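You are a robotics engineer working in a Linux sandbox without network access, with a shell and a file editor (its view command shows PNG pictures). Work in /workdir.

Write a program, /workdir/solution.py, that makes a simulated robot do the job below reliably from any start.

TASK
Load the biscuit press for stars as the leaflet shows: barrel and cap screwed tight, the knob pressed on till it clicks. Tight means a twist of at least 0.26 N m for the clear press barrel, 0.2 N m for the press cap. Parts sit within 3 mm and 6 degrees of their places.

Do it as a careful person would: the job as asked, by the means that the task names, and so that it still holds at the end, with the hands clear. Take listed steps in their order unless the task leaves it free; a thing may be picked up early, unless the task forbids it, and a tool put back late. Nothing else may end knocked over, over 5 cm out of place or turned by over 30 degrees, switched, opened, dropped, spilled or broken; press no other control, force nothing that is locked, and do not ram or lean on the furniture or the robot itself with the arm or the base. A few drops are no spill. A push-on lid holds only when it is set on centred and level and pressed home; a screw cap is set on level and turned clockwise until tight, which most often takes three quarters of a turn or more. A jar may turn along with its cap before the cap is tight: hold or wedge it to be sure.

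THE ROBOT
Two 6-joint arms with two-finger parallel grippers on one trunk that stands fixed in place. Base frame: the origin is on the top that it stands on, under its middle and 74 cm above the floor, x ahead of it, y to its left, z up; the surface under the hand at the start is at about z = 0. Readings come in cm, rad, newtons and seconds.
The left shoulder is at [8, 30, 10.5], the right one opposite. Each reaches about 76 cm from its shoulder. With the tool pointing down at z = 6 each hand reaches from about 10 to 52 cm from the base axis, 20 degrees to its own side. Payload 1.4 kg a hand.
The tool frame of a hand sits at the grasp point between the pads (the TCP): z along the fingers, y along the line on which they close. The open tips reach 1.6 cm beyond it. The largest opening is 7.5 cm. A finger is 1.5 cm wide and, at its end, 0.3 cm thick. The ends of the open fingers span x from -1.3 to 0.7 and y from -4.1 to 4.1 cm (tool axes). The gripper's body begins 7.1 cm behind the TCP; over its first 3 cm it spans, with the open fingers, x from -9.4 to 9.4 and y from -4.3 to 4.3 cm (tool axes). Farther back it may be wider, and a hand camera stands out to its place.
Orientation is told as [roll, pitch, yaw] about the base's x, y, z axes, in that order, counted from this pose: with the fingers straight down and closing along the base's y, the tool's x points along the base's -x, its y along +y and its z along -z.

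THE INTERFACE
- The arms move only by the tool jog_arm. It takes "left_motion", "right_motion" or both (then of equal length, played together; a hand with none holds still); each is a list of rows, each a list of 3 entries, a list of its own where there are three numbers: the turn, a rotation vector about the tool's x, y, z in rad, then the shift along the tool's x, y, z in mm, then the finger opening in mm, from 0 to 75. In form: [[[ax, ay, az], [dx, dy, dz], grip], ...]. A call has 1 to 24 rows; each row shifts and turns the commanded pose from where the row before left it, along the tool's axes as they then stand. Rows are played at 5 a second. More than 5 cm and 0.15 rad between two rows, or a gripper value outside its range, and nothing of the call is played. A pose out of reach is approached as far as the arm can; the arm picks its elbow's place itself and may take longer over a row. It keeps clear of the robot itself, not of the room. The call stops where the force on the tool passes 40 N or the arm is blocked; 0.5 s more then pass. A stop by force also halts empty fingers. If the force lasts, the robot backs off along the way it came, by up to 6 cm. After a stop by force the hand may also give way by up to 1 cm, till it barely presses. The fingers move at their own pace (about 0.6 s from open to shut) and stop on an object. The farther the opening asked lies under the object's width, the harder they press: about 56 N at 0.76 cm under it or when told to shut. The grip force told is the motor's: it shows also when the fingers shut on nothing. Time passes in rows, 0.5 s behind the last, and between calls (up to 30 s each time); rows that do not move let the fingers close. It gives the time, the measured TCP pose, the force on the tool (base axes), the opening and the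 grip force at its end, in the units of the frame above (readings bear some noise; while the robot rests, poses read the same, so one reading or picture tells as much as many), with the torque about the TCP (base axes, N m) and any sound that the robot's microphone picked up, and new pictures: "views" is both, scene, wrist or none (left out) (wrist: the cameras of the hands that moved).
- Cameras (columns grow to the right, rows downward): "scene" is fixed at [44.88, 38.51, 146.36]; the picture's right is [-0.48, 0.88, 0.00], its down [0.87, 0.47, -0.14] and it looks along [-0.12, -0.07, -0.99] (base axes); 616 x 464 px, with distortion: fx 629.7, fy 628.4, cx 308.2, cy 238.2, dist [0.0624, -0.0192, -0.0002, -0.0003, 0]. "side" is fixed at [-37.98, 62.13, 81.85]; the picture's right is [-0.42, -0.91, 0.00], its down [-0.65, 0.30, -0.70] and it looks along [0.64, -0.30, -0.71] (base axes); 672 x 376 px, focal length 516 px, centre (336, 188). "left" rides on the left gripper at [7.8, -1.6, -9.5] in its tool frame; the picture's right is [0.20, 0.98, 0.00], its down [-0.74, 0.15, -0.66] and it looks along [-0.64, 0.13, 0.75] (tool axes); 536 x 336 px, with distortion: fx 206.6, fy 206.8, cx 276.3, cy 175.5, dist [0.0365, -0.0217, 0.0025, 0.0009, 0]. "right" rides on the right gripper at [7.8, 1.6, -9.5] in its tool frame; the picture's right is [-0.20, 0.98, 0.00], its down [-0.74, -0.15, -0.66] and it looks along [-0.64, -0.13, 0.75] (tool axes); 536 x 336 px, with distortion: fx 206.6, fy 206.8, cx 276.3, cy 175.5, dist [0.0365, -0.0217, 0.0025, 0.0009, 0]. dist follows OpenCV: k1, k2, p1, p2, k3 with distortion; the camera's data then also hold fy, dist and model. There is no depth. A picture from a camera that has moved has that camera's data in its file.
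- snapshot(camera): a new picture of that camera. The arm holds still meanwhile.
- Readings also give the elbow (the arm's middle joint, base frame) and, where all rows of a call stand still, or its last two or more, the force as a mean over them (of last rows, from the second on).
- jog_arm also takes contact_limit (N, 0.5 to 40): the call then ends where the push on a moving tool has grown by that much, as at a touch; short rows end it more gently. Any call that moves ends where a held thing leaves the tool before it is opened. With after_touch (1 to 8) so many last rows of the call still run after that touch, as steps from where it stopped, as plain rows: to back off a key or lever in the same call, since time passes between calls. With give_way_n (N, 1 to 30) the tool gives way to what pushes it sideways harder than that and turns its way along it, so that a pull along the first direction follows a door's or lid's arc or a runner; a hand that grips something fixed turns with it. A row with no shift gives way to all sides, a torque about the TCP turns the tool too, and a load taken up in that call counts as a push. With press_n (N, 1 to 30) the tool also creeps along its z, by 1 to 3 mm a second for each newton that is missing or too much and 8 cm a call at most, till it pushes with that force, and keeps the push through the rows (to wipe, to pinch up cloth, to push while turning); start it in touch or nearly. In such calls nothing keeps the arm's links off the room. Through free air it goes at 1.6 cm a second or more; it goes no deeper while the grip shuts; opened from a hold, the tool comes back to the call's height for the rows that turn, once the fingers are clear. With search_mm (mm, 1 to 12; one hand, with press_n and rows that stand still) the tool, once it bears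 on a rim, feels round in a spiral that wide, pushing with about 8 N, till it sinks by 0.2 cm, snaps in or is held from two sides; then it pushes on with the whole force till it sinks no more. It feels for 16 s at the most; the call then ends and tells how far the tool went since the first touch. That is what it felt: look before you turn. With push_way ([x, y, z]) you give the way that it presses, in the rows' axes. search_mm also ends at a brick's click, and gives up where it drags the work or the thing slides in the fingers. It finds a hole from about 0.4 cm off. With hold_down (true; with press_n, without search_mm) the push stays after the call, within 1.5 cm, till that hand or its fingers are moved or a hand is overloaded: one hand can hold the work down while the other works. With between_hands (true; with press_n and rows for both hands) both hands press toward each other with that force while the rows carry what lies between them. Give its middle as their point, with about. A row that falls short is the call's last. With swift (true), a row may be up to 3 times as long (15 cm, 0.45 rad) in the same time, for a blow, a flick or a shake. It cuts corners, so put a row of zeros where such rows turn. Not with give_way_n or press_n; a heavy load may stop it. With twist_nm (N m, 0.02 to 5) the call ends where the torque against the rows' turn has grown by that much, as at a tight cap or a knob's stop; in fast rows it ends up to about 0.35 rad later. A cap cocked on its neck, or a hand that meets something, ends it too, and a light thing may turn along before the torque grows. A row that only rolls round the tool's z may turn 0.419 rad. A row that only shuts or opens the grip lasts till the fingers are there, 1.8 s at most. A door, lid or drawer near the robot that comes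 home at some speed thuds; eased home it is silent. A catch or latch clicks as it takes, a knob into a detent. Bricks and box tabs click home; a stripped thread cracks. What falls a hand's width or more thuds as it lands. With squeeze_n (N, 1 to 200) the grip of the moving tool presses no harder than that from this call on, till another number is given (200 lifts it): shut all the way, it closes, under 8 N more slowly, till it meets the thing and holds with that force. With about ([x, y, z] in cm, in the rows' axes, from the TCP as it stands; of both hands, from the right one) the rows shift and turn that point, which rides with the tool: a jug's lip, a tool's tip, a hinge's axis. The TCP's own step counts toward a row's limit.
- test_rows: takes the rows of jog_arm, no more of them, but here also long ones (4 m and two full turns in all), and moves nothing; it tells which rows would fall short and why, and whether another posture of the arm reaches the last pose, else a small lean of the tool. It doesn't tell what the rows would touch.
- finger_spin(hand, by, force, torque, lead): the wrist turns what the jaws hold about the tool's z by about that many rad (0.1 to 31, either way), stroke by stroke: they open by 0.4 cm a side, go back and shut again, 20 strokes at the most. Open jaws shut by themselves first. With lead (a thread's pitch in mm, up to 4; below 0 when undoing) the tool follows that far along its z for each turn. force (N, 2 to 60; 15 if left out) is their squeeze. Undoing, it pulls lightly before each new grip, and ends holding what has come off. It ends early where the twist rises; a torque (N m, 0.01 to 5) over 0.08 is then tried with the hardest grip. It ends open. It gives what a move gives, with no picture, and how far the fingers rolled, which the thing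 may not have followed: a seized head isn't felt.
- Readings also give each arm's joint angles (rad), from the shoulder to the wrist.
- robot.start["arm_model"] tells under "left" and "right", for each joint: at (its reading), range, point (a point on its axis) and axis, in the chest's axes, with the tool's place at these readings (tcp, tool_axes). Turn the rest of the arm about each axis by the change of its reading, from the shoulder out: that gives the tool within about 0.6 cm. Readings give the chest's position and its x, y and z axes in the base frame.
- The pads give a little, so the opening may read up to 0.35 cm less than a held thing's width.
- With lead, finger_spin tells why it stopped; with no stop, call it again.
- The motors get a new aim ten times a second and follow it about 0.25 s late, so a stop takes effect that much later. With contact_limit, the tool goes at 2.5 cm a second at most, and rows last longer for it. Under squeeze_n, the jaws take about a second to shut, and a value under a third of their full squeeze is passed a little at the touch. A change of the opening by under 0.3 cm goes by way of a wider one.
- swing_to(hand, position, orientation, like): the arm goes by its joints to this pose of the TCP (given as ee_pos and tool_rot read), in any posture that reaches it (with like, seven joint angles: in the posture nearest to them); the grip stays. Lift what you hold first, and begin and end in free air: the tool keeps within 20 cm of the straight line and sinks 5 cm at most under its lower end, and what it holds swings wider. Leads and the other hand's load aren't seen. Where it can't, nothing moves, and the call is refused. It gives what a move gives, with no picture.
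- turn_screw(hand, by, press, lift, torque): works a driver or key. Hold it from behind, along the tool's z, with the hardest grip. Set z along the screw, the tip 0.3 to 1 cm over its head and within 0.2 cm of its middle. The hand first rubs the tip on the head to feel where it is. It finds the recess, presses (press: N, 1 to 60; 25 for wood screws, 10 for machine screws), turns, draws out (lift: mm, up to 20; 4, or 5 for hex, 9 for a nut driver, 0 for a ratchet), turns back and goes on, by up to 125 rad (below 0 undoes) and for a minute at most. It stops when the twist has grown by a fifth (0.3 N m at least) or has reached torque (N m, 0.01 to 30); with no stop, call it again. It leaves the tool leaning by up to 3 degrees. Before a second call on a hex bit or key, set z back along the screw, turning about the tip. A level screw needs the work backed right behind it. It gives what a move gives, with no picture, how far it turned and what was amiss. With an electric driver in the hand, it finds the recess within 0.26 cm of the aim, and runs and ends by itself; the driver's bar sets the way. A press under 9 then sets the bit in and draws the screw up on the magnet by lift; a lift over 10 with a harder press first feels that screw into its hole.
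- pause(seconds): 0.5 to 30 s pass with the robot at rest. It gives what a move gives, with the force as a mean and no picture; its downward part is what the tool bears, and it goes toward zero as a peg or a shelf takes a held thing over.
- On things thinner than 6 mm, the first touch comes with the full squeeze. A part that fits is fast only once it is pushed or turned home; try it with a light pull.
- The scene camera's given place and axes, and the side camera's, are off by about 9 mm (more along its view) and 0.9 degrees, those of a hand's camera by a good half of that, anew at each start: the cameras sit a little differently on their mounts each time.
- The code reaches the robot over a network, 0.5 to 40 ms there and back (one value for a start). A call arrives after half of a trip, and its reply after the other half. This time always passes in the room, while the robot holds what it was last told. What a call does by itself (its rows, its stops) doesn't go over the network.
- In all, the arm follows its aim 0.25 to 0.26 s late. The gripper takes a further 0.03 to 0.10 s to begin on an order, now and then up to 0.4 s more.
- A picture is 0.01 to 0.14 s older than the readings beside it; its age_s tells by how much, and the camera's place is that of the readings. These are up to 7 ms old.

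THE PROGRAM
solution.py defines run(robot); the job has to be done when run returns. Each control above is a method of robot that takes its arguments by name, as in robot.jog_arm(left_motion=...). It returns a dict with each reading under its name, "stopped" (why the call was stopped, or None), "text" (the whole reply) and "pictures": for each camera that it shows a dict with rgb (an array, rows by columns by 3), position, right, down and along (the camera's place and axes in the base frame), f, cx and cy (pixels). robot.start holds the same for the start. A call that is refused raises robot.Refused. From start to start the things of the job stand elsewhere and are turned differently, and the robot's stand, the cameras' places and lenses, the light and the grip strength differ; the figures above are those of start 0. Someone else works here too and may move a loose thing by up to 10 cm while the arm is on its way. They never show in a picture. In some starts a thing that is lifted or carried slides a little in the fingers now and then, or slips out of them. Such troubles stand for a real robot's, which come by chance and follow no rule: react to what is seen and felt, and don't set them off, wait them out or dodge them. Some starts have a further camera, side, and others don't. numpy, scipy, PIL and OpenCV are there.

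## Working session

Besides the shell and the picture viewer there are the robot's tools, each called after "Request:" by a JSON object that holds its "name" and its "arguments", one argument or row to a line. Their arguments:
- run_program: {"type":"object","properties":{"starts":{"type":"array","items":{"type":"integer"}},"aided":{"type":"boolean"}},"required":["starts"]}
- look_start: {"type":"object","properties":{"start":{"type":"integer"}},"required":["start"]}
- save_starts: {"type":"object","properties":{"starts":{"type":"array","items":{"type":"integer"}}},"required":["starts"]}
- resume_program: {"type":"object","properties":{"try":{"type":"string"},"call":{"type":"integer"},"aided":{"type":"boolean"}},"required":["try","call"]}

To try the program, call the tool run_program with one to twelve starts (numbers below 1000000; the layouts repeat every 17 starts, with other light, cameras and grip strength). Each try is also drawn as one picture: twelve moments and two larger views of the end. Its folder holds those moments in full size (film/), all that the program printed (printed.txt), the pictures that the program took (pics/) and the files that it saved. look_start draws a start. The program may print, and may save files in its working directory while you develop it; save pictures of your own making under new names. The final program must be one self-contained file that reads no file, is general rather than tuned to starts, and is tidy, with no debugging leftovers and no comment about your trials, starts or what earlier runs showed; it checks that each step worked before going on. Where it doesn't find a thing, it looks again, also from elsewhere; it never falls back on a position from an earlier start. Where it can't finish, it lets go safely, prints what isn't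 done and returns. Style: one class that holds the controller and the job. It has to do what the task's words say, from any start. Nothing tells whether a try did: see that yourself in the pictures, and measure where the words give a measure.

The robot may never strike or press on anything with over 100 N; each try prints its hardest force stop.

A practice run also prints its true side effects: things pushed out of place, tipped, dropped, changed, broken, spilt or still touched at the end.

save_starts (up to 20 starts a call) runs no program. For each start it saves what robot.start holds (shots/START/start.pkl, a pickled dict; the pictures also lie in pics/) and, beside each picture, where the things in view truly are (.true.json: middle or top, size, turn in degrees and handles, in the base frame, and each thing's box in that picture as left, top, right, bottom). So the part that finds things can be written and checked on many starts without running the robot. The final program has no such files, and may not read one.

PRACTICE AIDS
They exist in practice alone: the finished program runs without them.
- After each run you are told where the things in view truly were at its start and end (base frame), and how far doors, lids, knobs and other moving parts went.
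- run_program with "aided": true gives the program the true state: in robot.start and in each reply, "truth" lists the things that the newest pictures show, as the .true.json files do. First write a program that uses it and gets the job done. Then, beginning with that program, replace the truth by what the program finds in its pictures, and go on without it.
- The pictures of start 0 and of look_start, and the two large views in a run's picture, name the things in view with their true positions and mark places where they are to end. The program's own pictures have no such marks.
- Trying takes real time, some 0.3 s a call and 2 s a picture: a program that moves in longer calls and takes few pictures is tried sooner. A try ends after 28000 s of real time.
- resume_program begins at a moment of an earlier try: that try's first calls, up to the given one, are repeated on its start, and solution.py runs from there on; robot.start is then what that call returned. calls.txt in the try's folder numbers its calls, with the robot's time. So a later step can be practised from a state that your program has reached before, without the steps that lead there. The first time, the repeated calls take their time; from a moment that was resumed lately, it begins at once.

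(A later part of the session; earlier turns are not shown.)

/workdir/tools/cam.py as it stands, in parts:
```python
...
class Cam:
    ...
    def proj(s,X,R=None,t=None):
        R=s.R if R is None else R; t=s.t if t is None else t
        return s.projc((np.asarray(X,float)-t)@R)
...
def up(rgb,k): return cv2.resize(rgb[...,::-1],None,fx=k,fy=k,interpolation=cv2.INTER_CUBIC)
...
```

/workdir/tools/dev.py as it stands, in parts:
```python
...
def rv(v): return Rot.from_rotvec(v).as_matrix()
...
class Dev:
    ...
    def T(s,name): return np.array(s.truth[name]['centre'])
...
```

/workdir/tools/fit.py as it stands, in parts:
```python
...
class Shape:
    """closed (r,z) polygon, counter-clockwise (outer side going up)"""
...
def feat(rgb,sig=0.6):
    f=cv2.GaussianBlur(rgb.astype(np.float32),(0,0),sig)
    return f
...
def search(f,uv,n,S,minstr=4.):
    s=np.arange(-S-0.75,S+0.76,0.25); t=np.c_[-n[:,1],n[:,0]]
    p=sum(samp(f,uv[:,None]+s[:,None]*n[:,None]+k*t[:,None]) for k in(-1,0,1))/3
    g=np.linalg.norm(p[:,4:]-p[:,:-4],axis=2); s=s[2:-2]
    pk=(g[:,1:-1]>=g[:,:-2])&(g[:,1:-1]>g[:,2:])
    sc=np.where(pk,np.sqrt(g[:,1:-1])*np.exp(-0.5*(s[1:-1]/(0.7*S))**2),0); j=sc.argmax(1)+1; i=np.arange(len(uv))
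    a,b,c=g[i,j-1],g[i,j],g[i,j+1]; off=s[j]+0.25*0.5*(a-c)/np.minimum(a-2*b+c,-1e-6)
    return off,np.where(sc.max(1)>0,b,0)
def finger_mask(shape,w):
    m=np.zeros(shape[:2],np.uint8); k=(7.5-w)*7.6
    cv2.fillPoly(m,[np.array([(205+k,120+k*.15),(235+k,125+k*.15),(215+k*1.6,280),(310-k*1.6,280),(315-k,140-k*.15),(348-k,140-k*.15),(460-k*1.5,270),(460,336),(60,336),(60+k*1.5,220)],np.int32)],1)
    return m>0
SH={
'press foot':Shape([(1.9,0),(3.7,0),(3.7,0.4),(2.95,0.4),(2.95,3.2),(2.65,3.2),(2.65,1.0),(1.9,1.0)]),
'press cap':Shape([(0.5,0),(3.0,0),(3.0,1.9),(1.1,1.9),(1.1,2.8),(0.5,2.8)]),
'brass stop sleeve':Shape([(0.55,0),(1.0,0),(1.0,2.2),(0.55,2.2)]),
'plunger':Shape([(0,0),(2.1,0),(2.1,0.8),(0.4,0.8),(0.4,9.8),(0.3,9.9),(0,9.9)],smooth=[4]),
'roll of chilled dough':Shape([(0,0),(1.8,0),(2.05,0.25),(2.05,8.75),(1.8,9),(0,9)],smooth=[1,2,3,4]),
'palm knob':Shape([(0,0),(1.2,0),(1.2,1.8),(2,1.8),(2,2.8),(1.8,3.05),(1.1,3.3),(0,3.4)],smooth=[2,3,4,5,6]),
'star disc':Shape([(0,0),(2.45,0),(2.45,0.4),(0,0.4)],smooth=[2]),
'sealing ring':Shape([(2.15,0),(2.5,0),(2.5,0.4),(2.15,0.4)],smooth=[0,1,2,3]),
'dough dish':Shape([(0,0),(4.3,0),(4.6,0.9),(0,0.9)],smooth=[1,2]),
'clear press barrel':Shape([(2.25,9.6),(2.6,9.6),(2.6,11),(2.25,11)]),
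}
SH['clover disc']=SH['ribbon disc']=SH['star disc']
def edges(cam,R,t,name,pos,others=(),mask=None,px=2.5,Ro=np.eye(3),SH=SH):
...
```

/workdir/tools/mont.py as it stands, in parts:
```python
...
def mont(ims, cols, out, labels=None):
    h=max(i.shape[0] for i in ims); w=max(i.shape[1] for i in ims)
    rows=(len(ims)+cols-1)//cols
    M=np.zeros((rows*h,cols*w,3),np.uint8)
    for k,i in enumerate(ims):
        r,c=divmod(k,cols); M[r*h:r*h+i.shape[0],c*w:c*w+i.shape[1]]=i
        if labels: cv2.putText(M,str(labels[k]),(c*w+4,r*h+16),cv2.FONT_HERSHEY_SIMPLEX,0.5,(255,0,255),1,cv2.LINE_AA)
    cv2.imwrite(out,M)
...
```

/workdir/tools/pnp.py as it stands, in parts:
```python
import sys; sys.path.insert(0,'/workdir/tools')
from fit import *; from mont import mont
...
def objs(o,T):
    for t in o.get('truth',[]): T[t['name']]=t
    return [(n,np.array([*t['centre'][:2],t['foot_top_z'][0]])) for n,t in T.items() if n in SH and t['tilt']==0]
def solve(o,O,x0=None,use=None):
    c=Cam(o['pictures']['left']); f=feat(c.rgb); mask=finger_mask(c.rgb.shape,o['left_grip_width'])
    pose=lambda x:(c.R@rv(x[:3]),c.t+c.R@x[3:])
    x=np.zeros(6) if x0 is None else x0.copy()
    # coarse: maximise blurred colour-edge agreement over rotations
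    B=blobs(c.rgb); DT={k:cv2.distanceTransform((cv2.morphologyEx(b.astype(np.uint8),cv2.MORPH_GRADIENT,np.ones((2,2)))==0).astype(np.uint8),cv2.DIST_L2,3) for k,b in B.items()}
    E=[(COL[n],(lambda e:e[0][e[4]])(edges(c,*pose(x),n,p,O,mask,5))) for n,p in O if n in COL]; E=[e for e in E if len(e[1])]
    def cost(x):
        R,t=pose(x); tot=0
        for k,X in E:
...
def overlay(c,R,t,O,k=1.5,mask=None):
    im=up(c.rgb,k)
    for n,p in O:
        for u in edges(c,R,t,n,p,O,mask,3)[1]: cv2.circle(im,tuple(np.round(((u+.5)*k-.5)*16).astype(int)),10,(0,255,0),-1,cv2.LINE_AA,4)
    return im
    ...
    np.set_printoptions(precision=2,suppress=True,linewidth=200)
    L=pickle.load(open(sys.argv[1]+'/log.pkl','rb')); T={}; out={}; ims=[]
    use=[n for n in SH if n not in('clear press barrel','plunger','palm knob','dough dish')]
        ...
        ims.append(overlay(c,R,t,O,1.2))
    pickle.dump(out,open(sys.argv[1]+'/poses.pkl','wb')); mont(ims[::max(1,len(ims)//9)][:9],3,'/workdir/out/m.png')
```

View /workdir/out/m.png

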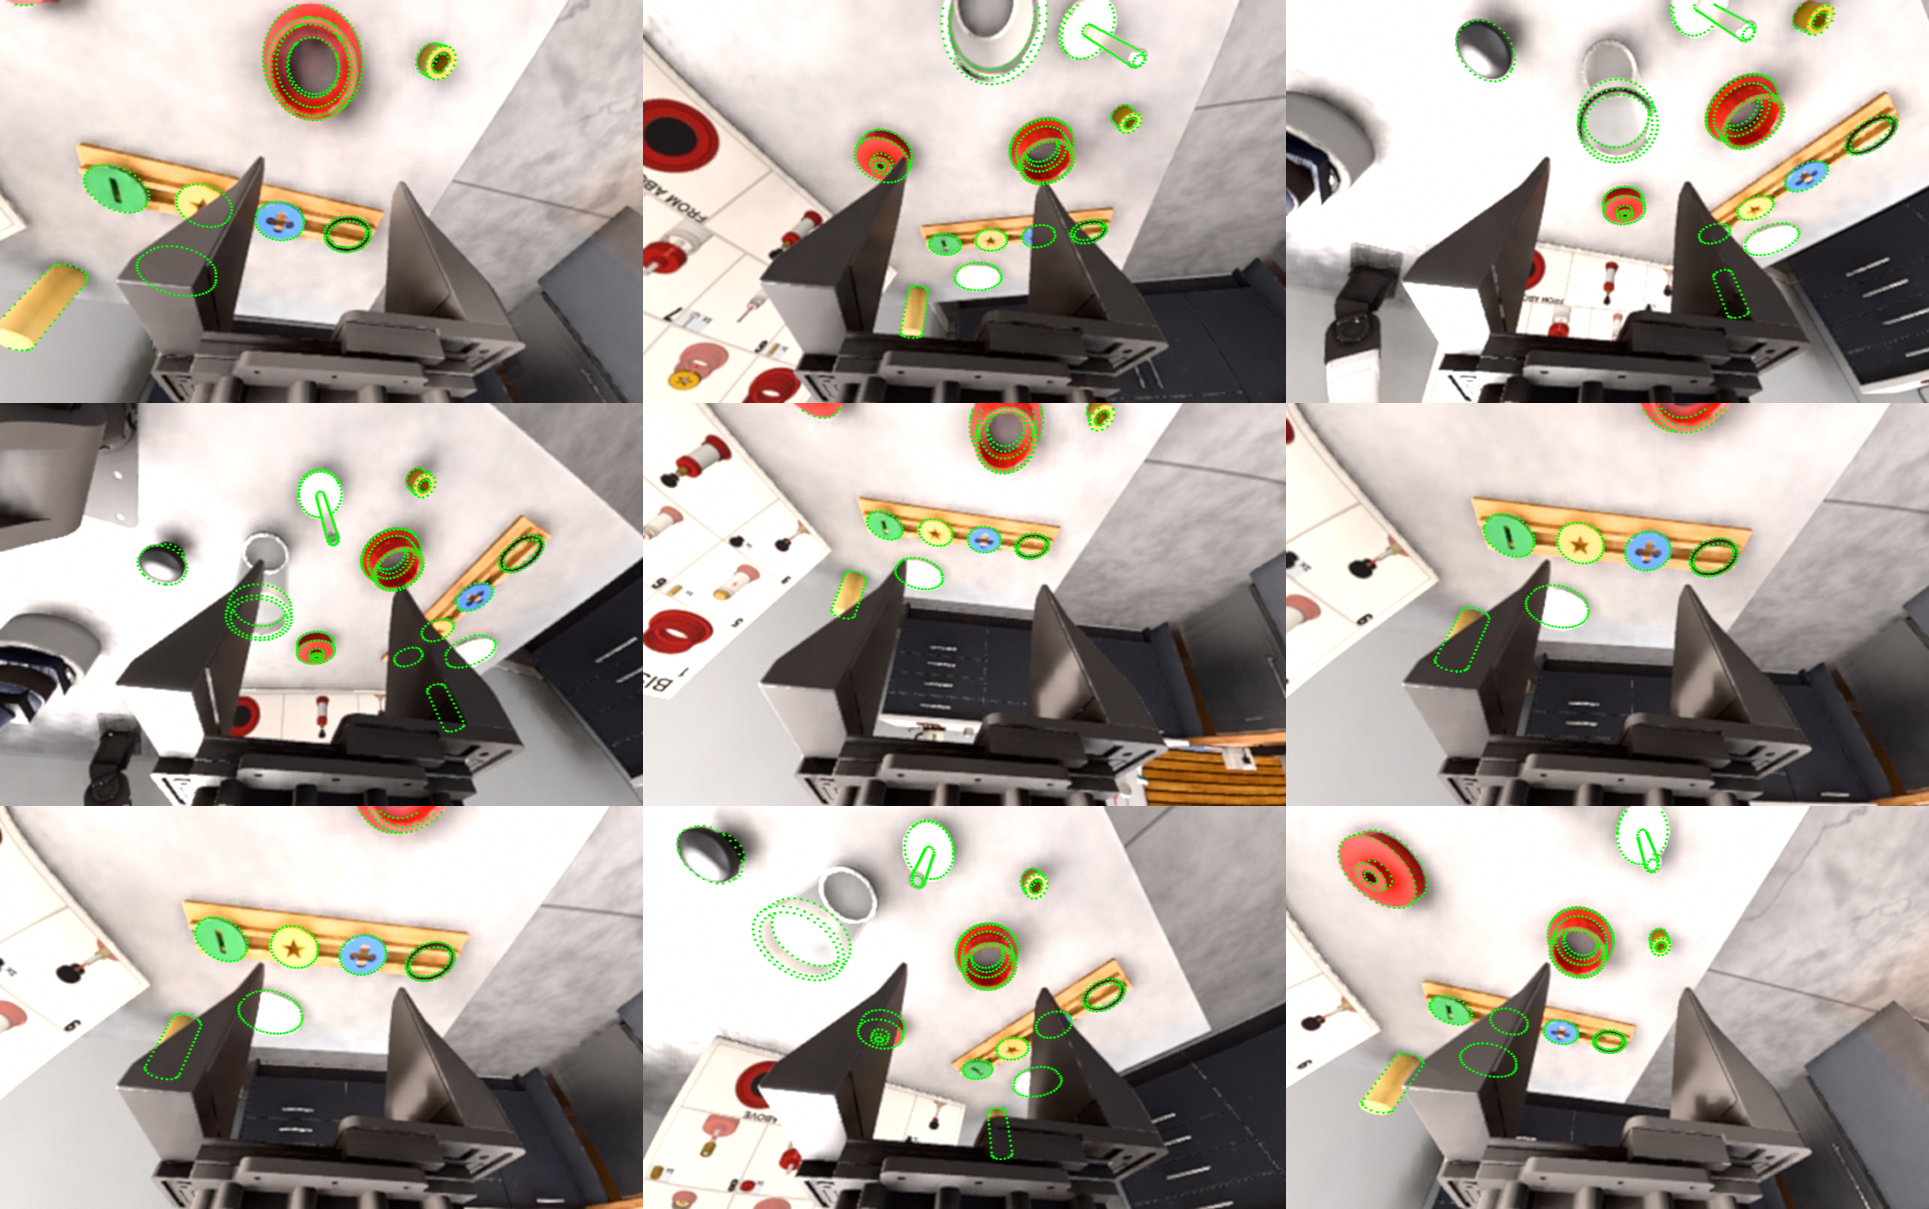

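```bash
cd /workdir; python3 tools/pnp.py runs/005_start6 | cut -c1-150; cat > tools/ba.py <<'E'
import sys; sys.path.insert(0,'/workdir/tools')
from fit import *; from mont import mont; import pnp, fit
from scipy.optimize import least_squares
import scipy.sparse as sp, scipy.sparse.linalg as spl
np.set_printoptions(precision=2,suppress=True,linewidth=200)
PAR=dict(fh=1.9,fR=3.7,fz=0.4,fo=2.95,fH=3.2,fi=2.65,fl=1.0,ch=0.5,cR=3.0,cz=1.9,cb=1.1,cH=2.8,si=.55,sR=1.,sH=2.2,pR=2.1,pz=.8,pr=.4,pH=9.9,pc=.3,dR=2.05,dc=1.8,dz=.25,dz2=8.75,dH=9,
 ks=1.2,kz=1.8,kR=2,k1=2.8,k2=3.05,k3=3.3,DR=2.45,Dz=.4,ri=2.15,rR=2.5,rz=.4,bi=2.25,bo=2.6,bz=9.6,bH=11,Bi=2.25,Bo=2.5,Bz=.6)
DEF={'press foot':([('fh',0),('fR',0),('fR','fz'),('fo','fz'),('fo','fH'),('fi','fH'),('fi','fl'),('fh','fl')],[]),
'press cap':([('ch',0),('cR',0),('cR','cz'),('cb','cz'),('cb','cH'),('ch','cH')],[]),
'brass stop sleeve':([('si',0),('sR',0),('sR','sH'),('si','sH')],[]),
'plunger':([(0,0),('pR',0),('pR','pz'),('pr','pz'),('pr',9.8),('pc','pH'),(0,'pH')],[4]),
'roll of chilled dough':([(0,0),('dc',0),('dR','dz'),('dR','dz2'),('dc','dH'),(0,'dH')],[1,2,3,4]),
'palm knob':([(0,0),('ks',0),('ks','kz'),('kR','kz'),('kR','k1'),(1.8,'k2'),(1.1,'k3'),(0,3.4)],[2,3,4,5,6]),
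'star disc':([(0,0),('DR',0),('DR','Dz'),(0,'Dz')],[2]),
'sealing ring':([('ri',0),('rR',0),('rR','rz'),('ri','rz')],[0,1,2,3]),
'clear press barrel':([('bi','bz'),('bo','bz'),('bo','bH'),('bi','bH')],[]),
'barrel bottom':([('Bi',0),('Bo',0),('Bo','Bz'),('Bi','Bz')],[])}
DEF['clover disc']=DEF['ribbon disc']=DEF['star disc']
try: PAR.update(pickle.load(open('/workdir/out/par.pkl','rb')))
except Exception: pass
K=list(PAR); par=np.array([PAR[k] for k in K],float); par0=par.copy()
def build():
    for n,(d,sm) in DEF.items(): SH[n]=Shape([[par[K.index(v)] if isinstance(v,str) else v for v in p] for p in d],smooth=sm)
V=[];OB={}
for run in sys.argv[1:]:
    L=pickle.load(open(run+'/log.pkl','rb')); P=pickle.load(open(run+'/poses.pkl','rb')); T={}
    for i,o in enumerate(L):
        O=pnp.objs(o,T); O+=[('barrel bottom',p) for n,p in O if n=='clear press barrel']
        if i in P and P[i][2]<0.6:
            keys=[]
            for n,p in O:
                if n=='dough dish': continue
                key=(run,'clear press barrel' if n=='barrel bottom' else n,*p); OB.setdefault(key,p.copy()); keys.append((n,key))
            c=Cam(o['pictures']['left']); V.append(dict(run=run,i=i,c=c,f=feat(c.rgb),R=P[i][0],t=P[i][1],keys=keys,mask=finger_mask(c.rgb.shape,o['left_grip_width'])))
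OK=list(OB); nv=len(V); N=6*nv+2*len(OK)+len(K)
for it,S in enumerate((3,3,2.5,2,2,1.5,1.5,1.5,1.2,1.2,1.2,1.2)):
    build(); H=np.zeros((N,N)); g=np.zeros(N); tot=[]
    for vi,v in enumerate(V):
        c,R,t=v['c'],v['R'],v['t']; O=[(n,OB[k]) for n,k in v['keys']]; v['res']=[]
        for n,key in v['keys']:
            X,uv,nn,I,outer,Xo=edges(c,R,t,n,OB[key],O,v['mask'])
            if len(X)<8: continue
            off,st=search(v['f'],uv,nn,S); k=st>7
            if k.sum()<5: continue
            X,uv,nn,I,off,Xo=X[k],uv[k],nn[k],I[k],off[k],Xo[k]
            G=np.stack([((c.proj(X+1e-3*e,R,t)-uv)*nn).sum(1)/1e-3 for e in np.eye(3)],1)
            Jm=np.zeros((len(X),N)); Jm[:,6*vi:6*vi+3]=np.cross(G,X-t); Jm[:,6*vi+3:6*vi+6]=-G
            oi=6*nv+2*OK.index(key); Jm[:,oi:oi+2]=G[:,:2]
            gr=(G[:,:2]*Xo[:,:2]).sum(1)/np.linalg.norm(Xo[:,:2],axis=1)
            for m,(i,j,fr) in enumerate(I):
                for vv,w in((int(i),1-fr),(int(j),fr)):
                    a,b=DEF[n][0][vv]
                    if isinstance(a,str): Jm[m,N-len(K)+K.index(a)]+=w*gr[m]
                    if isinstance(b,str): Jm[m,N-len(K)+K.index(b)]+=w*G[m,2]
            w=1/(1+(off/(0.25*S))**2)/0.5**2/3; nz=np.flatnonzero(np.abs(Jm).sum(0)); Jn=Jm[:,nz]
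            H[np.ix_(nz,nz)]+=Jn.T@(w[:,None]*Jn); g[nz]+=Jn.T@(w*off); tot+=list(off); v['res']+=list(off)
    for j,key in enumerate(OK):
        s=slice(6*nv+2*j,6*nv+2*j+2); H[s,s]+=np.eye(2)/0.03**2; g[s]+=(np.array(key[2:4])-OB[key][:2])/0.03**2
    idx=np.arange(N-len(K),N); H[idx,idx]+=1/0.1**2; H[np.arange(6*nv),np.arange(6*nv)]+=np.tile([100]*3+[1]*3,nv)
    d=np.linalg.solve(H,g)
    for vi,v in enumerate(V): v['R']=rv(d[6*vi:6*vi+3])@v['R']; v['t']=v['t']+d[6*vi+3:6*vi+6]
    for j,key in enumerate(OK): OB[key][:2]+=d[6*nv+2*j:6*nv+2*j+2]
    par+=d[idx]; print(it,len(tot),np.median(np.abs(tot)))
C=np.linalg.inv(H); sd=np.sqrt(np.diag(C))
print(' '.join(f'{k}={p:.3f}({s*1000:.0f})' for k,p,s in zip(K,par,sd[idx])))
pickle.dump(dict(zip(K,par)),open('/workdir/out/par.pkl','wb'))
for run in sys.argv[1:]:
    pickle.dump({v['i']:(v['R'],v['t'],np.median(np.abs(v['res'])),C[6*vi:6*vi+6,6*vi:6*vi+6]) for vi,v in enumerate(V) if v['run']==run},open(run+'/poses2.pkl','wb'))
build(); ims=[]
for i,(u,w),h in ((9,(195,140),75),(10,(213,105),75),(11,(222,100),75),(44,(375,60),100),(14,(270,147),60),(15,(285,68),68),(41,(390,115),60),(24,(265,95),75),(19,(275,70),30),(35,(325,130),75),(34,(335,105),60),(43,(290,200),60)):
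    for v in V:
        if v['i']==i and '005' in v['run']:
            k=245/h; im=pnp.overlay(v['c'],v['R'],v['t'],[(n,OB[q]) for n,q in v['keys']],k); im=cv2.copyMakeBorder(im,300,300,300,300,0)
            ims.append(im[int(300+(w-h)*k):int(300+(w+h)*k),int(300+(u-h)*k):int(300+(u+h)*k)])
if ims: mont(ims,4,'/workdir/out/m.png')
E
time python3 tools/ba.py runs/004_start1 runs/005_start6
```

```text
0 [0.01 0.45 1.3  1.41 1.57 0.01] rot [-0.29  2.1  -0.5 ] pos [ 0.05 -0.22  1.14] res 0.23 0.15
2 [ 0.08 -0.05  1.69  1.38  1.56  0.  ] rot [-0.35  2.73 -0.37] pos [0.02 0.1  1.17] res 0.26 0.24
3 [ 0.08 -0.05  1.69  1.38  1.56  0.  ] rot [-0.94  2.53 -0.41] pos [-0.06  0.38  1.01] res 0.28 0.31
4 [ 0.08 -0.05  1.69  1.38  1.57  0.  ] rot [-2.21  2.28 -0.92] pos [-0.17  1.18  0.96] res 0.16 0.36
5 [ 0.08 -0.05  1.69  1.38  1.57  0.  ] rot [-1.71  2.76 -0.82] pos [0.04 0.91 1.08] res 0.24 0.26
6 [ 0.08 -0.05  1.69  1.38  1.57  0.  ] rot [-1.12  3.07 -0.7 ] pos [0.17 0.57 1.17] res 0.28 0.34
8 [-0.12  0.25  1.39  1.36  1.57 -0.  ] rot [-0.58  2.18 -0.67] pos [-0.29 -0.41  1.06] res 0.21 0.2
9 [-0.12  0.42  1.68  1.03  1.57  0.  ] rot [-0.38  1.44 -0.03] pos [-0.32 -0.75  1.13] res 0.30 0.1
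10 [-0.12  0.6   1.37  1.17  1.57  0.  ] rot [-3.22 -1.17 -1.15] pos [-0.63  0.35  0.7 ] res 0.43 0.14
11 [-0.13 -0.    2.11  0.53  1.55  0.  ] rot [-0.7   2.66 -0.57] pos [-0.41 -0.3   0.86] res 0.21 0.09
13 [ 0.65  0.01  1.67  1.33  1.56 -0.  ] rot [ 1.41  1.86 -0.65] pos [-0.06  0.78  1.06] res 0.28 0.22
14 [0.65 0.19 2.01 0.93 1.57 0.  ] rot [ 0.65  1.75 -0.86] pos [0.25 0.84 1.32] res 0.26 0.17
15 [ 0.65  0.38  1.77  0.98  1.57 -0.  ] rot [ 0.83  1.9  -0.55] pos [0.38 0.72 1.27] res 0.14 0.1
17 [ 1.13 -0.46  2.01  1.44  1.57 -0.01] rot [ 4.1   1.14 -0.57] pos [0.39 0.51 1.38] res 0.29 0.21
18 [ 1.14 -0.41  2.31  1.17  1.57 -0.  ] rot [ 2.92  0.97 -0.77] pos [0.44 0.93 1.22] res 0.18 0.22
19 [ 1.13 -0.2   2.18  1.11  1.57 -0.01] rot [ 2.46  1.04 -0.35] pos [0.46 1.02 1.21] res 0.25 0.16
20 [ 1.14 -0.47  2.35  1.02  1.57  0.  ] rot [ 3.63  1.41 -0.85] pos [0.44 1.11 1.16] res 0.28 0.22
22 [ 1.21  0.24  1.42  1.5   1.56 -0.02] rot [ 2.47 -3.76  4.09] pos [-1.21 -0.29  0.27] res 0.19 0.53
23 [ 1.21  0.33  1.69  1.28  1.56 -0.02] rot [ 3.04 -0.62  1.94] pos [ 0.33 -0.15  1.05] res 0.14 0.52
24 [ 1.21  0.11  1.92  1.02  1.56 -0.02] rot [ 2.94 -3.56  6.22] pos [-0.51 -0.82  0.  ] res 0.35 0.74
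26 [ 0.65  0.48  1.09  1.51  1.64 -0.  ] rot [ 2.03  1.86 -0.64] pos [0.16 0.19 0.89] res 0.21 0.09
27 [ 0.63  0.58  1.48  1.21  1.65 -0.01] rot [ 2.25  3.79 -0.61] pos [0.83 0.03 1.31] res 0.20 0.14
28 [ 0.63  0.22  1.99  0.66  1.64 -0.04] rot [ 1.45  2.25 -0.85] pos [-0.08  0.74  0.91] res 0.20 0.08
30 [ 0.43 -0.09  1.69  1.52  1.68  0.02] rot [ 0.18  2.6  -0.88] pos [0.17 0.61 1.28] res 0.22 0.28
31 [ 0.41 -0.03  1.85  1.44  1.68  0.01] rot [ 0.24  2.32 -0.76] pos [0.35 0.23 1.28] res 0.21 0.31
34 [0.41 0.18 1.57 1.51 1.68 0.01] rot [-0.23  2.96 -0.77] pos [0.64 0.56 1.49] res 0.24 0.31
35 [ 0.4  -0.43  2.18  1.07  1.68 -0.04] rot [ 0.97  3.21 -1.29] pos [-0.23  0.8   1.46] res 0.21 0.18
38 [ 0.41 -0.17  1.87  1.52  1.68  0.02] rot [ 1.88  1.84 -0.23] pos [ 0.05 -0.54  1.08] res 0.23 0.41
40 [ 0.54  0.6   0.92  1.36  1.67 -0.01] rot [ 1.65  2.35 -0.57] pos [-0.18  0.65  0.84] res 0.21 0.14
41 [ 0.52  0.55  1.5   0.84  1.67 -0.04] rot [ 1.75  2.44 -0.8 ] pos [-0.18  0.43  0.8 ] res 0.22 0.11
43 [ 0.21  0.56  0.93  1.36  1.69 -0.03] rot [ 0.59  2.59 -0.79] pos [-0.4  -0.04  0.79] res 0.19 0.14
44 [ 0.18  0.5   1.51  0.85  1.69 -0.06] rot [ 0.48  2.7  -0.65] pos [-0.31 -0.09  0.8 ] res 0.25 0.06
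0 30367 0.509734071791172
1 30676 0.39952410385012627
2 30459 0.35087576508522034
3 29968 0.31306399777531624
4 29960 0.2984312064945698
5 29211 0.2784628923982382
6 29172 0.272819172590971
7 29209 0.2685980722308159
8 27848 0.24888742342591286
9 27902 0.24533568806946282
10 27897 0.24264272749423976
11 27858 0.24196720570325847
fh=1.858(4) fR=3.677(4) fz=0.459(7) fo=2.978(3) fH=3.178(7) fi=2.648(3) fl=1.354(12) ch=0.560(4) cR=2.983(4) cz=1.692(12) cb=1.199(3) cH=2.714(12) si=0.602(6) sR=0.995(4) sH=2.115(18) pR=2.164(5) pz=1.147(20) pr=0.480(3) pH=9.841(23) pc=0.402(7) dR=2.052(6) dc=1.823(23) dz=0.363(49) dz2=8.695(54) dH=8.984(24) ks=1.264(7) kz=1.968(14) kR=1.958(5) k1=2.821(23) k2=3.070(12) k3=3.286(100) DR=2.432(5) Dz=0.352(10) ri=2.134(7) rR=2.485(7) rz=0.300(14) bi=2.263(4) bo=2.553(4) bz=9.571(17) bH=11.054(17) Bi=2.274(5) Bo=2.412(5) Bz=0.691(14)
real	0m15.264s
user	0m15.257s
sys	0m0.308s
```

View /workdir/out/m.png

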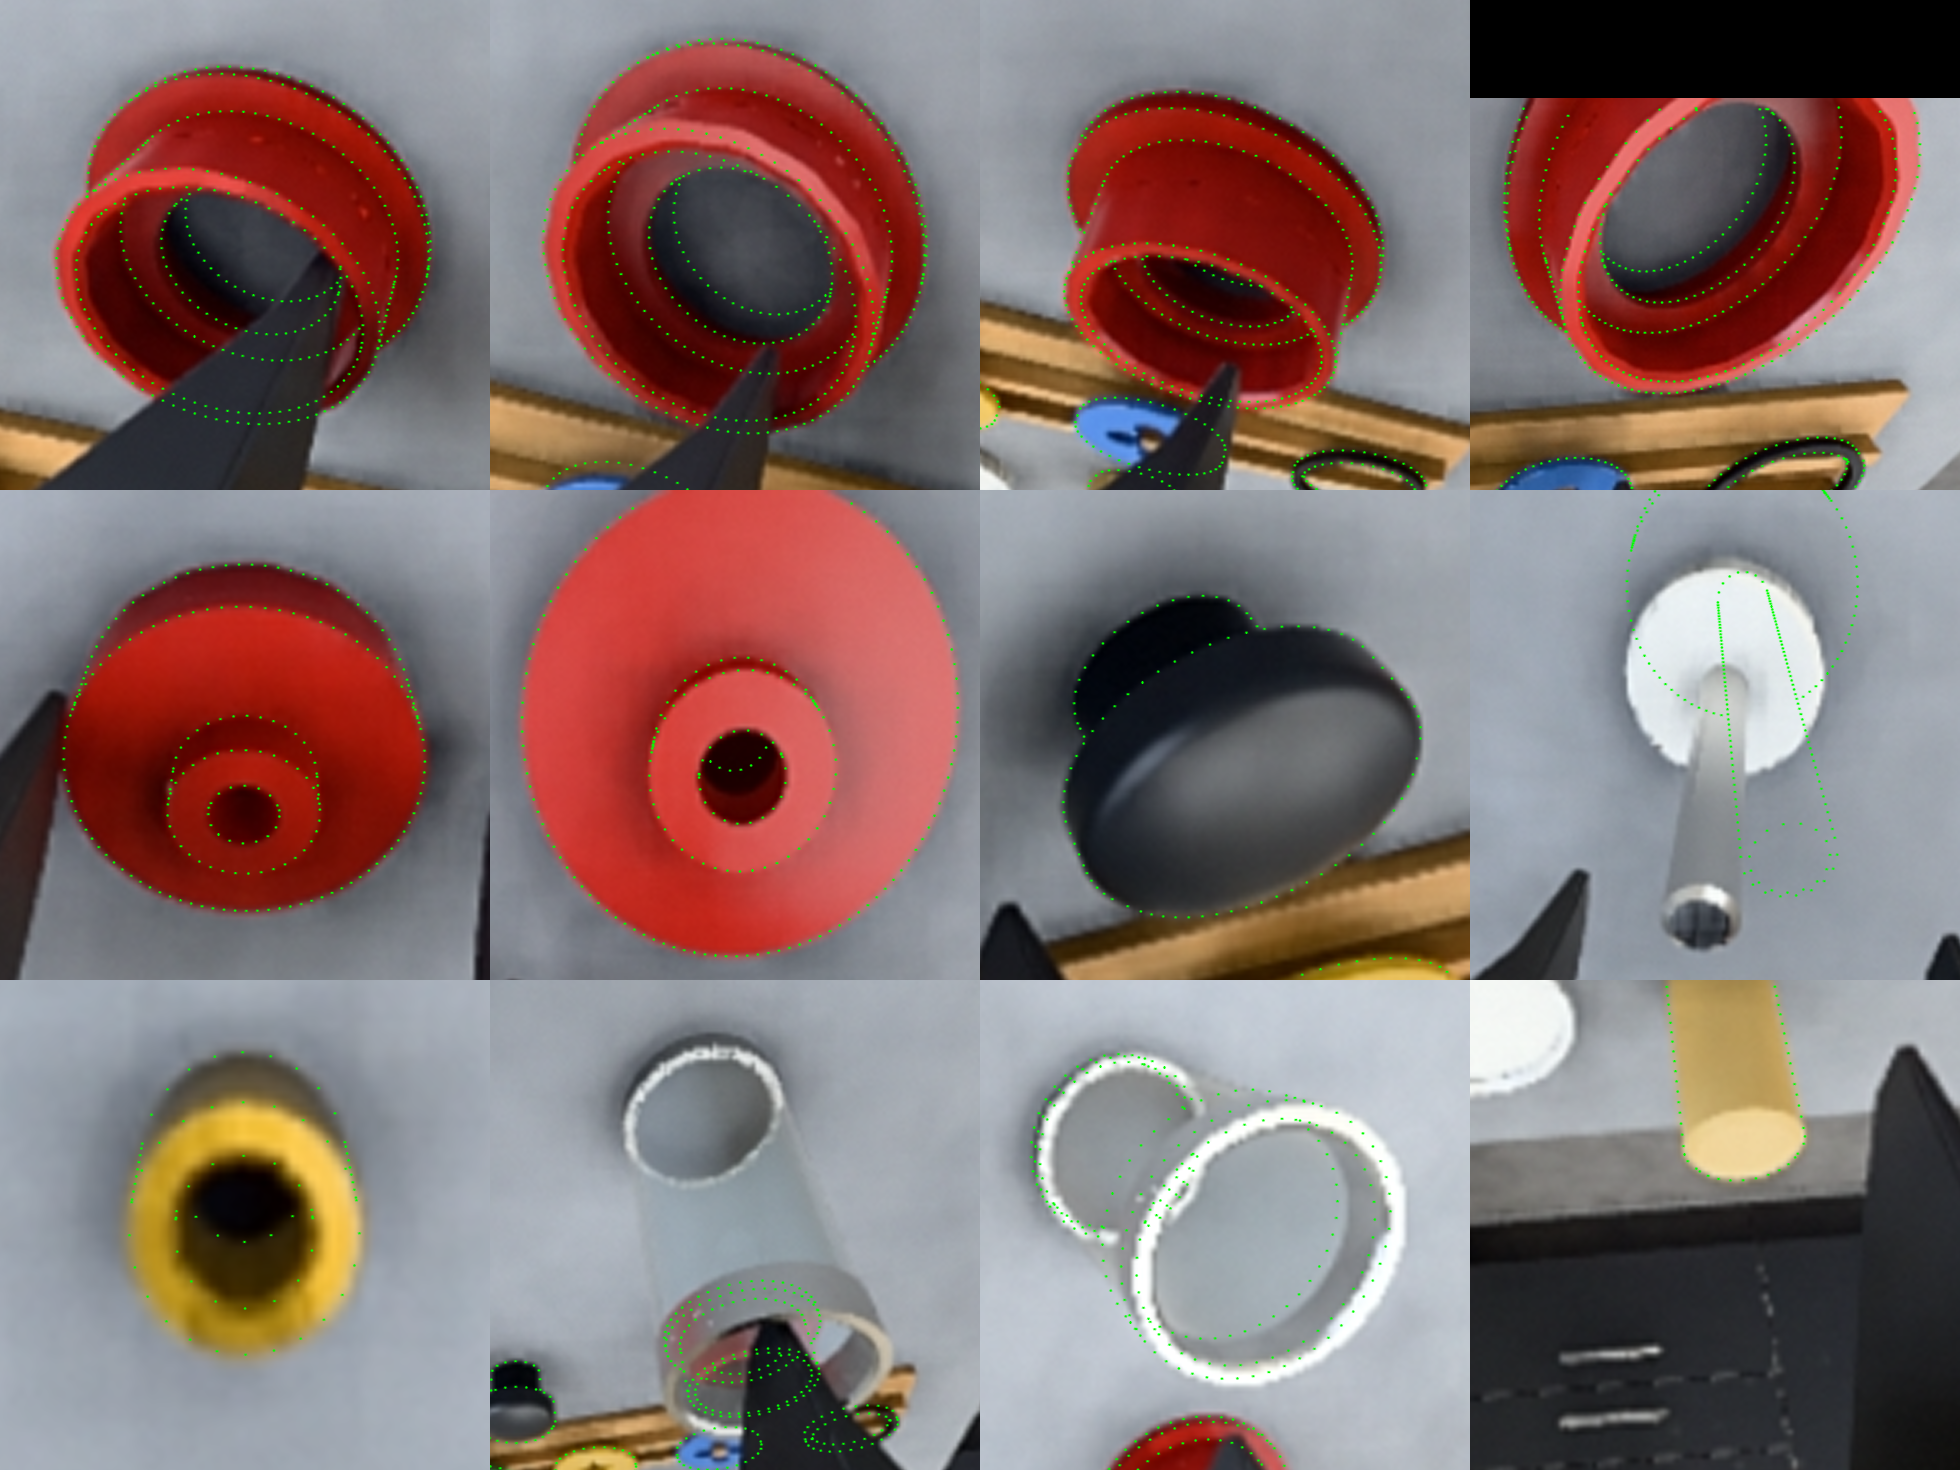

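```bash
cd /workdir; cat > tools/errm.py <<'E'
import sys; sys.path.insert(0,'/workdir/tools')
from cam import *; from kin import *
from scipy.optimize import least_squares
np.set_printoptions(precision=2,suppress=True,linewidth=220)
def load(run):
    L=pickle.load(open(run+'/log.pkl','rb')); P=pickle.load(open(run+'/poses2.pkl','rb')); a=Arm(L[0]); D=[]
    for i,(R,t,res,C) in P.items():
        o=L[i]; c=Cam(o['pictures']['left']); q=np.array(o['left_joint angles'])[J]
        if res>0.36 or abs(o['left_ft_force'][2])>8: continue
        p,Rt,PP,A=a.fk(q,True); qp=np.array(L[i-1]['left_joint angles'])[J] if i else q
        com=p+Rt@[-4.4,0,-12]
        tau=np.array([A[j]@sum(np.cross(x-PP[j],[0,0,-m]) for x,m,k in ((PP[2],1.5,2),(PP[3],1.0,3),(com,1.0,6)) if k>j) for j in range(6)])/10
        D.append(dict(i=i,q=q,c=c,R=R,t=t,C=C,P=PP,A=A,p=p,Rt=Rt,tau=tau,dq=np.sign(q-qp)*(np.abs(q-qp)>0.01)))
    return D
def model(d,x,opt):
    dq=x[:6].copy(); k=12
    if 'sag' in opt: dq[1:4]+=x[k:k+3]*d['tau'][1:4]; k+=3
    if 'back' in opt: dq+=x[k:k+6]*d['dq']; k+=6
    if 'scale' in opt: dq+=x[k:k+6]*(d['q']-[0.3,0.1,1.6,1.3,1.57,0]); k+=6
    c=d['c']; R=c.R@rv(x[6:9]); t=c.t+d['Rt']@x[9:12]
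    for j in range(5,-1,-1):
        Q=rv(d['A'][j]*dq[j]); R=Q@R; t=Q@(t-d['P'][j])+d['P'][j]
    if 'base' in opt:
        Q=rv([x[k],x[k+1],0]); R=Q@R; t=Q@(t-[6,30,0])+[6,30,0]+x[k+2:k+5]; k+=5
    if 'tool' in opt:
        Q=rv(d['Rt']@x[k:k+3]); R=Q@R; t=Q@(t-d['p'])+d['p']; k+=3
    return R,t
PRI={'sag':[.01]*3,'back':[.01]*6,'scale':[.03]*6,'base':[.03,.03,1,1,1],'tool':[.05]*3}
def fitm(D,opt,verbose=False):
    sd=np.array([.06]*6+[.008]*3+[.4]*3+sum((PRI[k] for k in PRI if k in opt),[]))
    W=[np.linalg.cholesky(np.linalg.inv(d['C']+np.diag([.001**2]*3+[.03**2]*3))).T for d in D]
    def err(x):
        E=[]
        for d in D:
            R,t=model(d,x,opt); E.append(np.r_[Rot.from_matrix(d['R']@R.T).as_rotvec(),d['t']-t])
        return np.array(E)
    r=least_squares(lambda x:np.r_[np.concatenate([w@e for w,e in zip(W,err(x))]),x/sd],np.zeros(len(sd)),loss='soft_l1',f_scale=2,x_scale=sd)
    E=err(r.x); x=r.x
    print(opt,f'cost {r.cost:.0f} rot',np.degrees(np.median(np.abs(E[:,:3]),0))*1.48,'pos',np.median(np.abs(E[:,3:]),0)*1.48)
    print('    off',np.degrees(x[:6]),'mount',np.degrees(x[6:9]),x[9:12],'rest',np.where(sd[12:]<.5,np.degrees(x[12:]),x[12:]))
    if verbose:
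        for d,e in zip(D,E): print(d['i'],d['q'],d['dq'],np.degrees(e[:3]),e[3:],np.degrees(np.sqrt(np.diag(d['C'])[:3])))
    return x
if __name__=='__main__':
  for run in sys.argv[1:]:
    D=load(run); print(run,len(D))
    for opt in ([],['sag'],['back'],['scale'],['base'],['sag','base'],['sag','back'],['sag','back','base'],['sag','back','scale','base']): fitm(D,opt)
E
python3 tools/errm.py runs/004_start1 runs/005_start6
```

```text
runs/004_start1 27
[] cost 634 rot [0.19 0.15 0.23] pos [0.14 0.29 0.17]
    off [0.13 0.97 0.42 0.88 1.24 3.42] mount [0.28 0.2  0.13] [-0.42  0.05 -1.03] rest []
['sag'] cost 521 rot [0.15 0.38 0.22] pos [0.15 0.23 0.18]
    off [ 0.11  2.57 -2.47  2.38  1.22  3.36] mount [-0.09  0.2   0.07] [-0.02  0.02 -0.41] rest [-0.11  0.09  0.7 ]
['back'] cost 541 rot [0.19 0.21 0.13] pos [0.15 0.28 0.21]
    off [0.24 1.03 0.21 0.94 1.35 3.49] mount [0.37 0.21 0.09] [-0.37  0.09 -0.99] rest [-0.28 -0.12 -0.03 -0.03 -0.23  0.09]
['scale'] cost 455 rot [0.15 0.31 0.27] pos [0.15 0.18 0.17]
    off [-0.06  1.84 -1.27  1.98  1.26  3.38] mount [-0.18  0.14  0.05] [-0.04  0.02 -0.69] rest [-1.2  -1.1  -0.1  -0.37  1.05  0.08]
['base'] cost 145 rot [0.12 0.11 0.25] pos [0.07 0.1  0.05]
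    off [ 0.26  0.6  -1.    4.12  1.12  3.54] mount [-0.55  0.15  0.07] [-0.03 -0.01 -0.84] rest [-0.07 -0.65  1.38 -0.04 -0.97]
['sag', 'base'] cost 128 rot [0.13 0.09 0.25] pos [0.04 0.07 0.04]
    off [ 0.26 -0.   -1.77  3.86  1.09  3.54] mount [-0.54  0.14  0.06] [-0.1  -0.01 -0.62] rest [ 0.04  0.27  0.28 -0.04 -0.69  1.49 -0.04 -0.64]
['sag', 'back'] cost 451 rot [0.18 0.26 0.12] pos [0.14 0.23 0.19]
    off [ 0.18  2.41 -1.97  2.38  1.3   3.4 ] mount [0.04 0.22 0.06] [-0.06  0.05 -0.38] rest [-0.1  -0.01  0.76 -0.26 -0.02  0.02 -0.03 -0.21  0.09]
['sag', 'back', 'base'] cost 81 rot [0.13 0.09 0.1 ] pos [0.04 0.08 0.05]
    off [ 0.33 -0.04 -1.35  3.34  1.04  3.59] mount [-0.55  0.16  0.06] [-0.12 -0.01 -0.7 ] rest [ 0.05  0.29  0.37 -0.17 -0.05 -0.03  0.02 -0.03 -0.02  0.01 -0.7   1.45  0.03 -0.52]
['sag', 'back', 'scale', 'base'] cost 78 rot [0.13 0.08 0.1 ] pos [0.04 0.08 0.05]
    off [ 0.33  0.52 -1.92  2.91  1.06  3.6 ] mount [-0.55  0.16  0.06] [-0.12 -0.01 -0.76] rest [-0.06  0.49  0.54 -0.17 -0.05 -0.02  0.01 -0.04  0.02  0.02  0.95 -0.04  0.56  0.74 -0.08 -0.   -0.69  1.44  0.02 -0.41]
runs/005_start6 28
[] cost 1012 rot [0.55 0.25 0.17] pos [0.14 0.34 0.13]
    off [0.71 0.71 0.48 2.23 0.54 0.16] mount [-0.69 -0.61 -0.39] [-0.47  0.59 -0.9 ] rest []
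['sag'] cost 963 rot [0.77 0.17 0.14] pos [0.13 0.37 0.12]
    off [ 0.54  0.57 -4.05  2.53 -0.36 -0.05] mount [-0.95 -0.06  0.02] [-0.54  0.62 -0.74] rest [0.   0.86 0.22]
['back'] cost 937 rot [0.62 0.23 0.18] pos [0.17 0.26 0.08]
    off [ 0.38  0.55  0.34  1.32  0.27 -0.23] mount [ 0.38 -0.22 -0.11] [-0.25  0.47 -0.99] rest [-0.2  -0.23 -0.08 -0.07 -0.13  0.12]
['scale'] cost 849 rot [0.53 0.26 0.27] pos [0.1  0.31 0.15]
    off [ 0.41  1.04 -0.73  2.48  0.82 -0.33] mount [-0.07 -0.54 -0.4 ] [-0.22  0.33 -0.67] rest [-0.79 -0.28  0.3  -0.33 -3.4   2.48]
['base'] cost 233 rot [0.13 0.2  0.17] pos [0.06 0.09 0.06]
    off [ 0.02  1.32 -0.27  4.03 -0.13 -0.48] mount [-1.19 -0.48 -0.29] [ 0.12 -0.22 -1.24] rest [-0.09 -1.29  1.41  0.   -1.06]
['sag', 'base'] cost 219 rot [0.14 0.09 0.18] pos [0.06 0.1  0.07]
    off [ 0.05  1.1  -0.67  3.81 -0.76 -0.49] mount [-1.27  0.02  0.09] [ 0.09 -0.15 -0.9 ] rest [ 0.02  0.12  0.65 -0.07 -1.29  1.42  0.   -0.68]
['sag', 'back'] cost 920 rot [0.66 0.18 0.17] pos [0.14 0.29 0.1 ]
    off [ 0.31  0.59 -2.1   1.41 -0.23 -0.3 ] mount [0.26 0.08 0.15] [-0.26  0.5  -0.94] rest [-0.    0.46  0.38 -0.2  -0.13 -0.04 -0.03 -0.07  0.11]
['sag', 'back', 'base'] cost 196 rot [0.19 0.07 0.15] pos [0.05 0.08 0.06]
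    off [-0.01  1.16 -0.23  2.99 -0.76 -0.56] mount [-0.42  0.12  0.17] [ 0.27 -0.16 -1.06] rest [ 0.02  0.02  0.63 -0.14 -0.05 -0.02 -0.05  0.05  0.03 -0.07 -1.33  1.39  0.02 -0.68]
['sag', 'back', 'scale', 'base'] cost 193 rot [0.19 0.09 0.14] pos [0.05 0.07 0.06]
    off [-0.05  1.13  0.1   2.87 -0.62 -0.58] mount [-0.42  0.01  0.08] [ 0.27 -0.18 -1.05] rest [ 0.01 -0.01  0.8  -0.15 -0.05 -0.03 -0.05  0.04  0.06  0.07  0.13  0.09  0.19  0.11 -1.31 -0.07 -1.32  1.41 -0.   -0.61]
```

```bash
cd /workdir; cat > /tmp/a.py <<'E'
import sys,glob; sys.path.insert(0,'tools')
from cam import *; from kin import *; from mont import mont
L=pickle.load(open('runs/004_start1/log.pkl','rb')); L2=pickle.load(open('runs/005_start6/log.pkl','rb'))
ims=[]
for o in (L[12],L[10],L2[15],L2[6]):
    im=up((255*(o['pictures']['left']['rgb']/255.)**0.6).astype(np.uint8)[115:315,90:450],2.7)
    for u in range(100,450,20): cv2.line(im,(int((u-90+.5)*2.7),0),(int((u-90+.5)*2.7),8),(0,0,255)); cv2.putText(im,str(u),(int((u-90)*2.7)-10,20),0,0.35,(0,0,255))
    for v in range(120,315,20): cv2.line(im,(0,int((v-115+.5)*2.7)),(8,int((v-115+.5)*2.7)),(0,0,255)); cv2.putText(im,str(v),(10,int((v-115)*2.7)+5),0,0.35,(0,0,255))
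    ims.append(im)
for o,u,v in ((L[12],212,145),(L[12],338,165),(L2[15],220,150),(L2[15],340,170),(L2[6],282,160),(L2[5],280,160)):
    ims.append(up((255*(o['pictures']['left']['rgb']/255.)**0.6).astype(np.uint8)[v-22:v+23,u-27:u+27],6))
mont(ims[:4],2,'out/m.png'); mont(ims[4:],6,'out/m2.png')
a=cv2.imread('out/m.png');b=cv2.imread('out/m2.png'); cv2.imwrite('out/m.png',np.vstack([a,b[:,:a.shape[1]]]))
E
python3 /tmp/a.py
```

```text
(no output)
```

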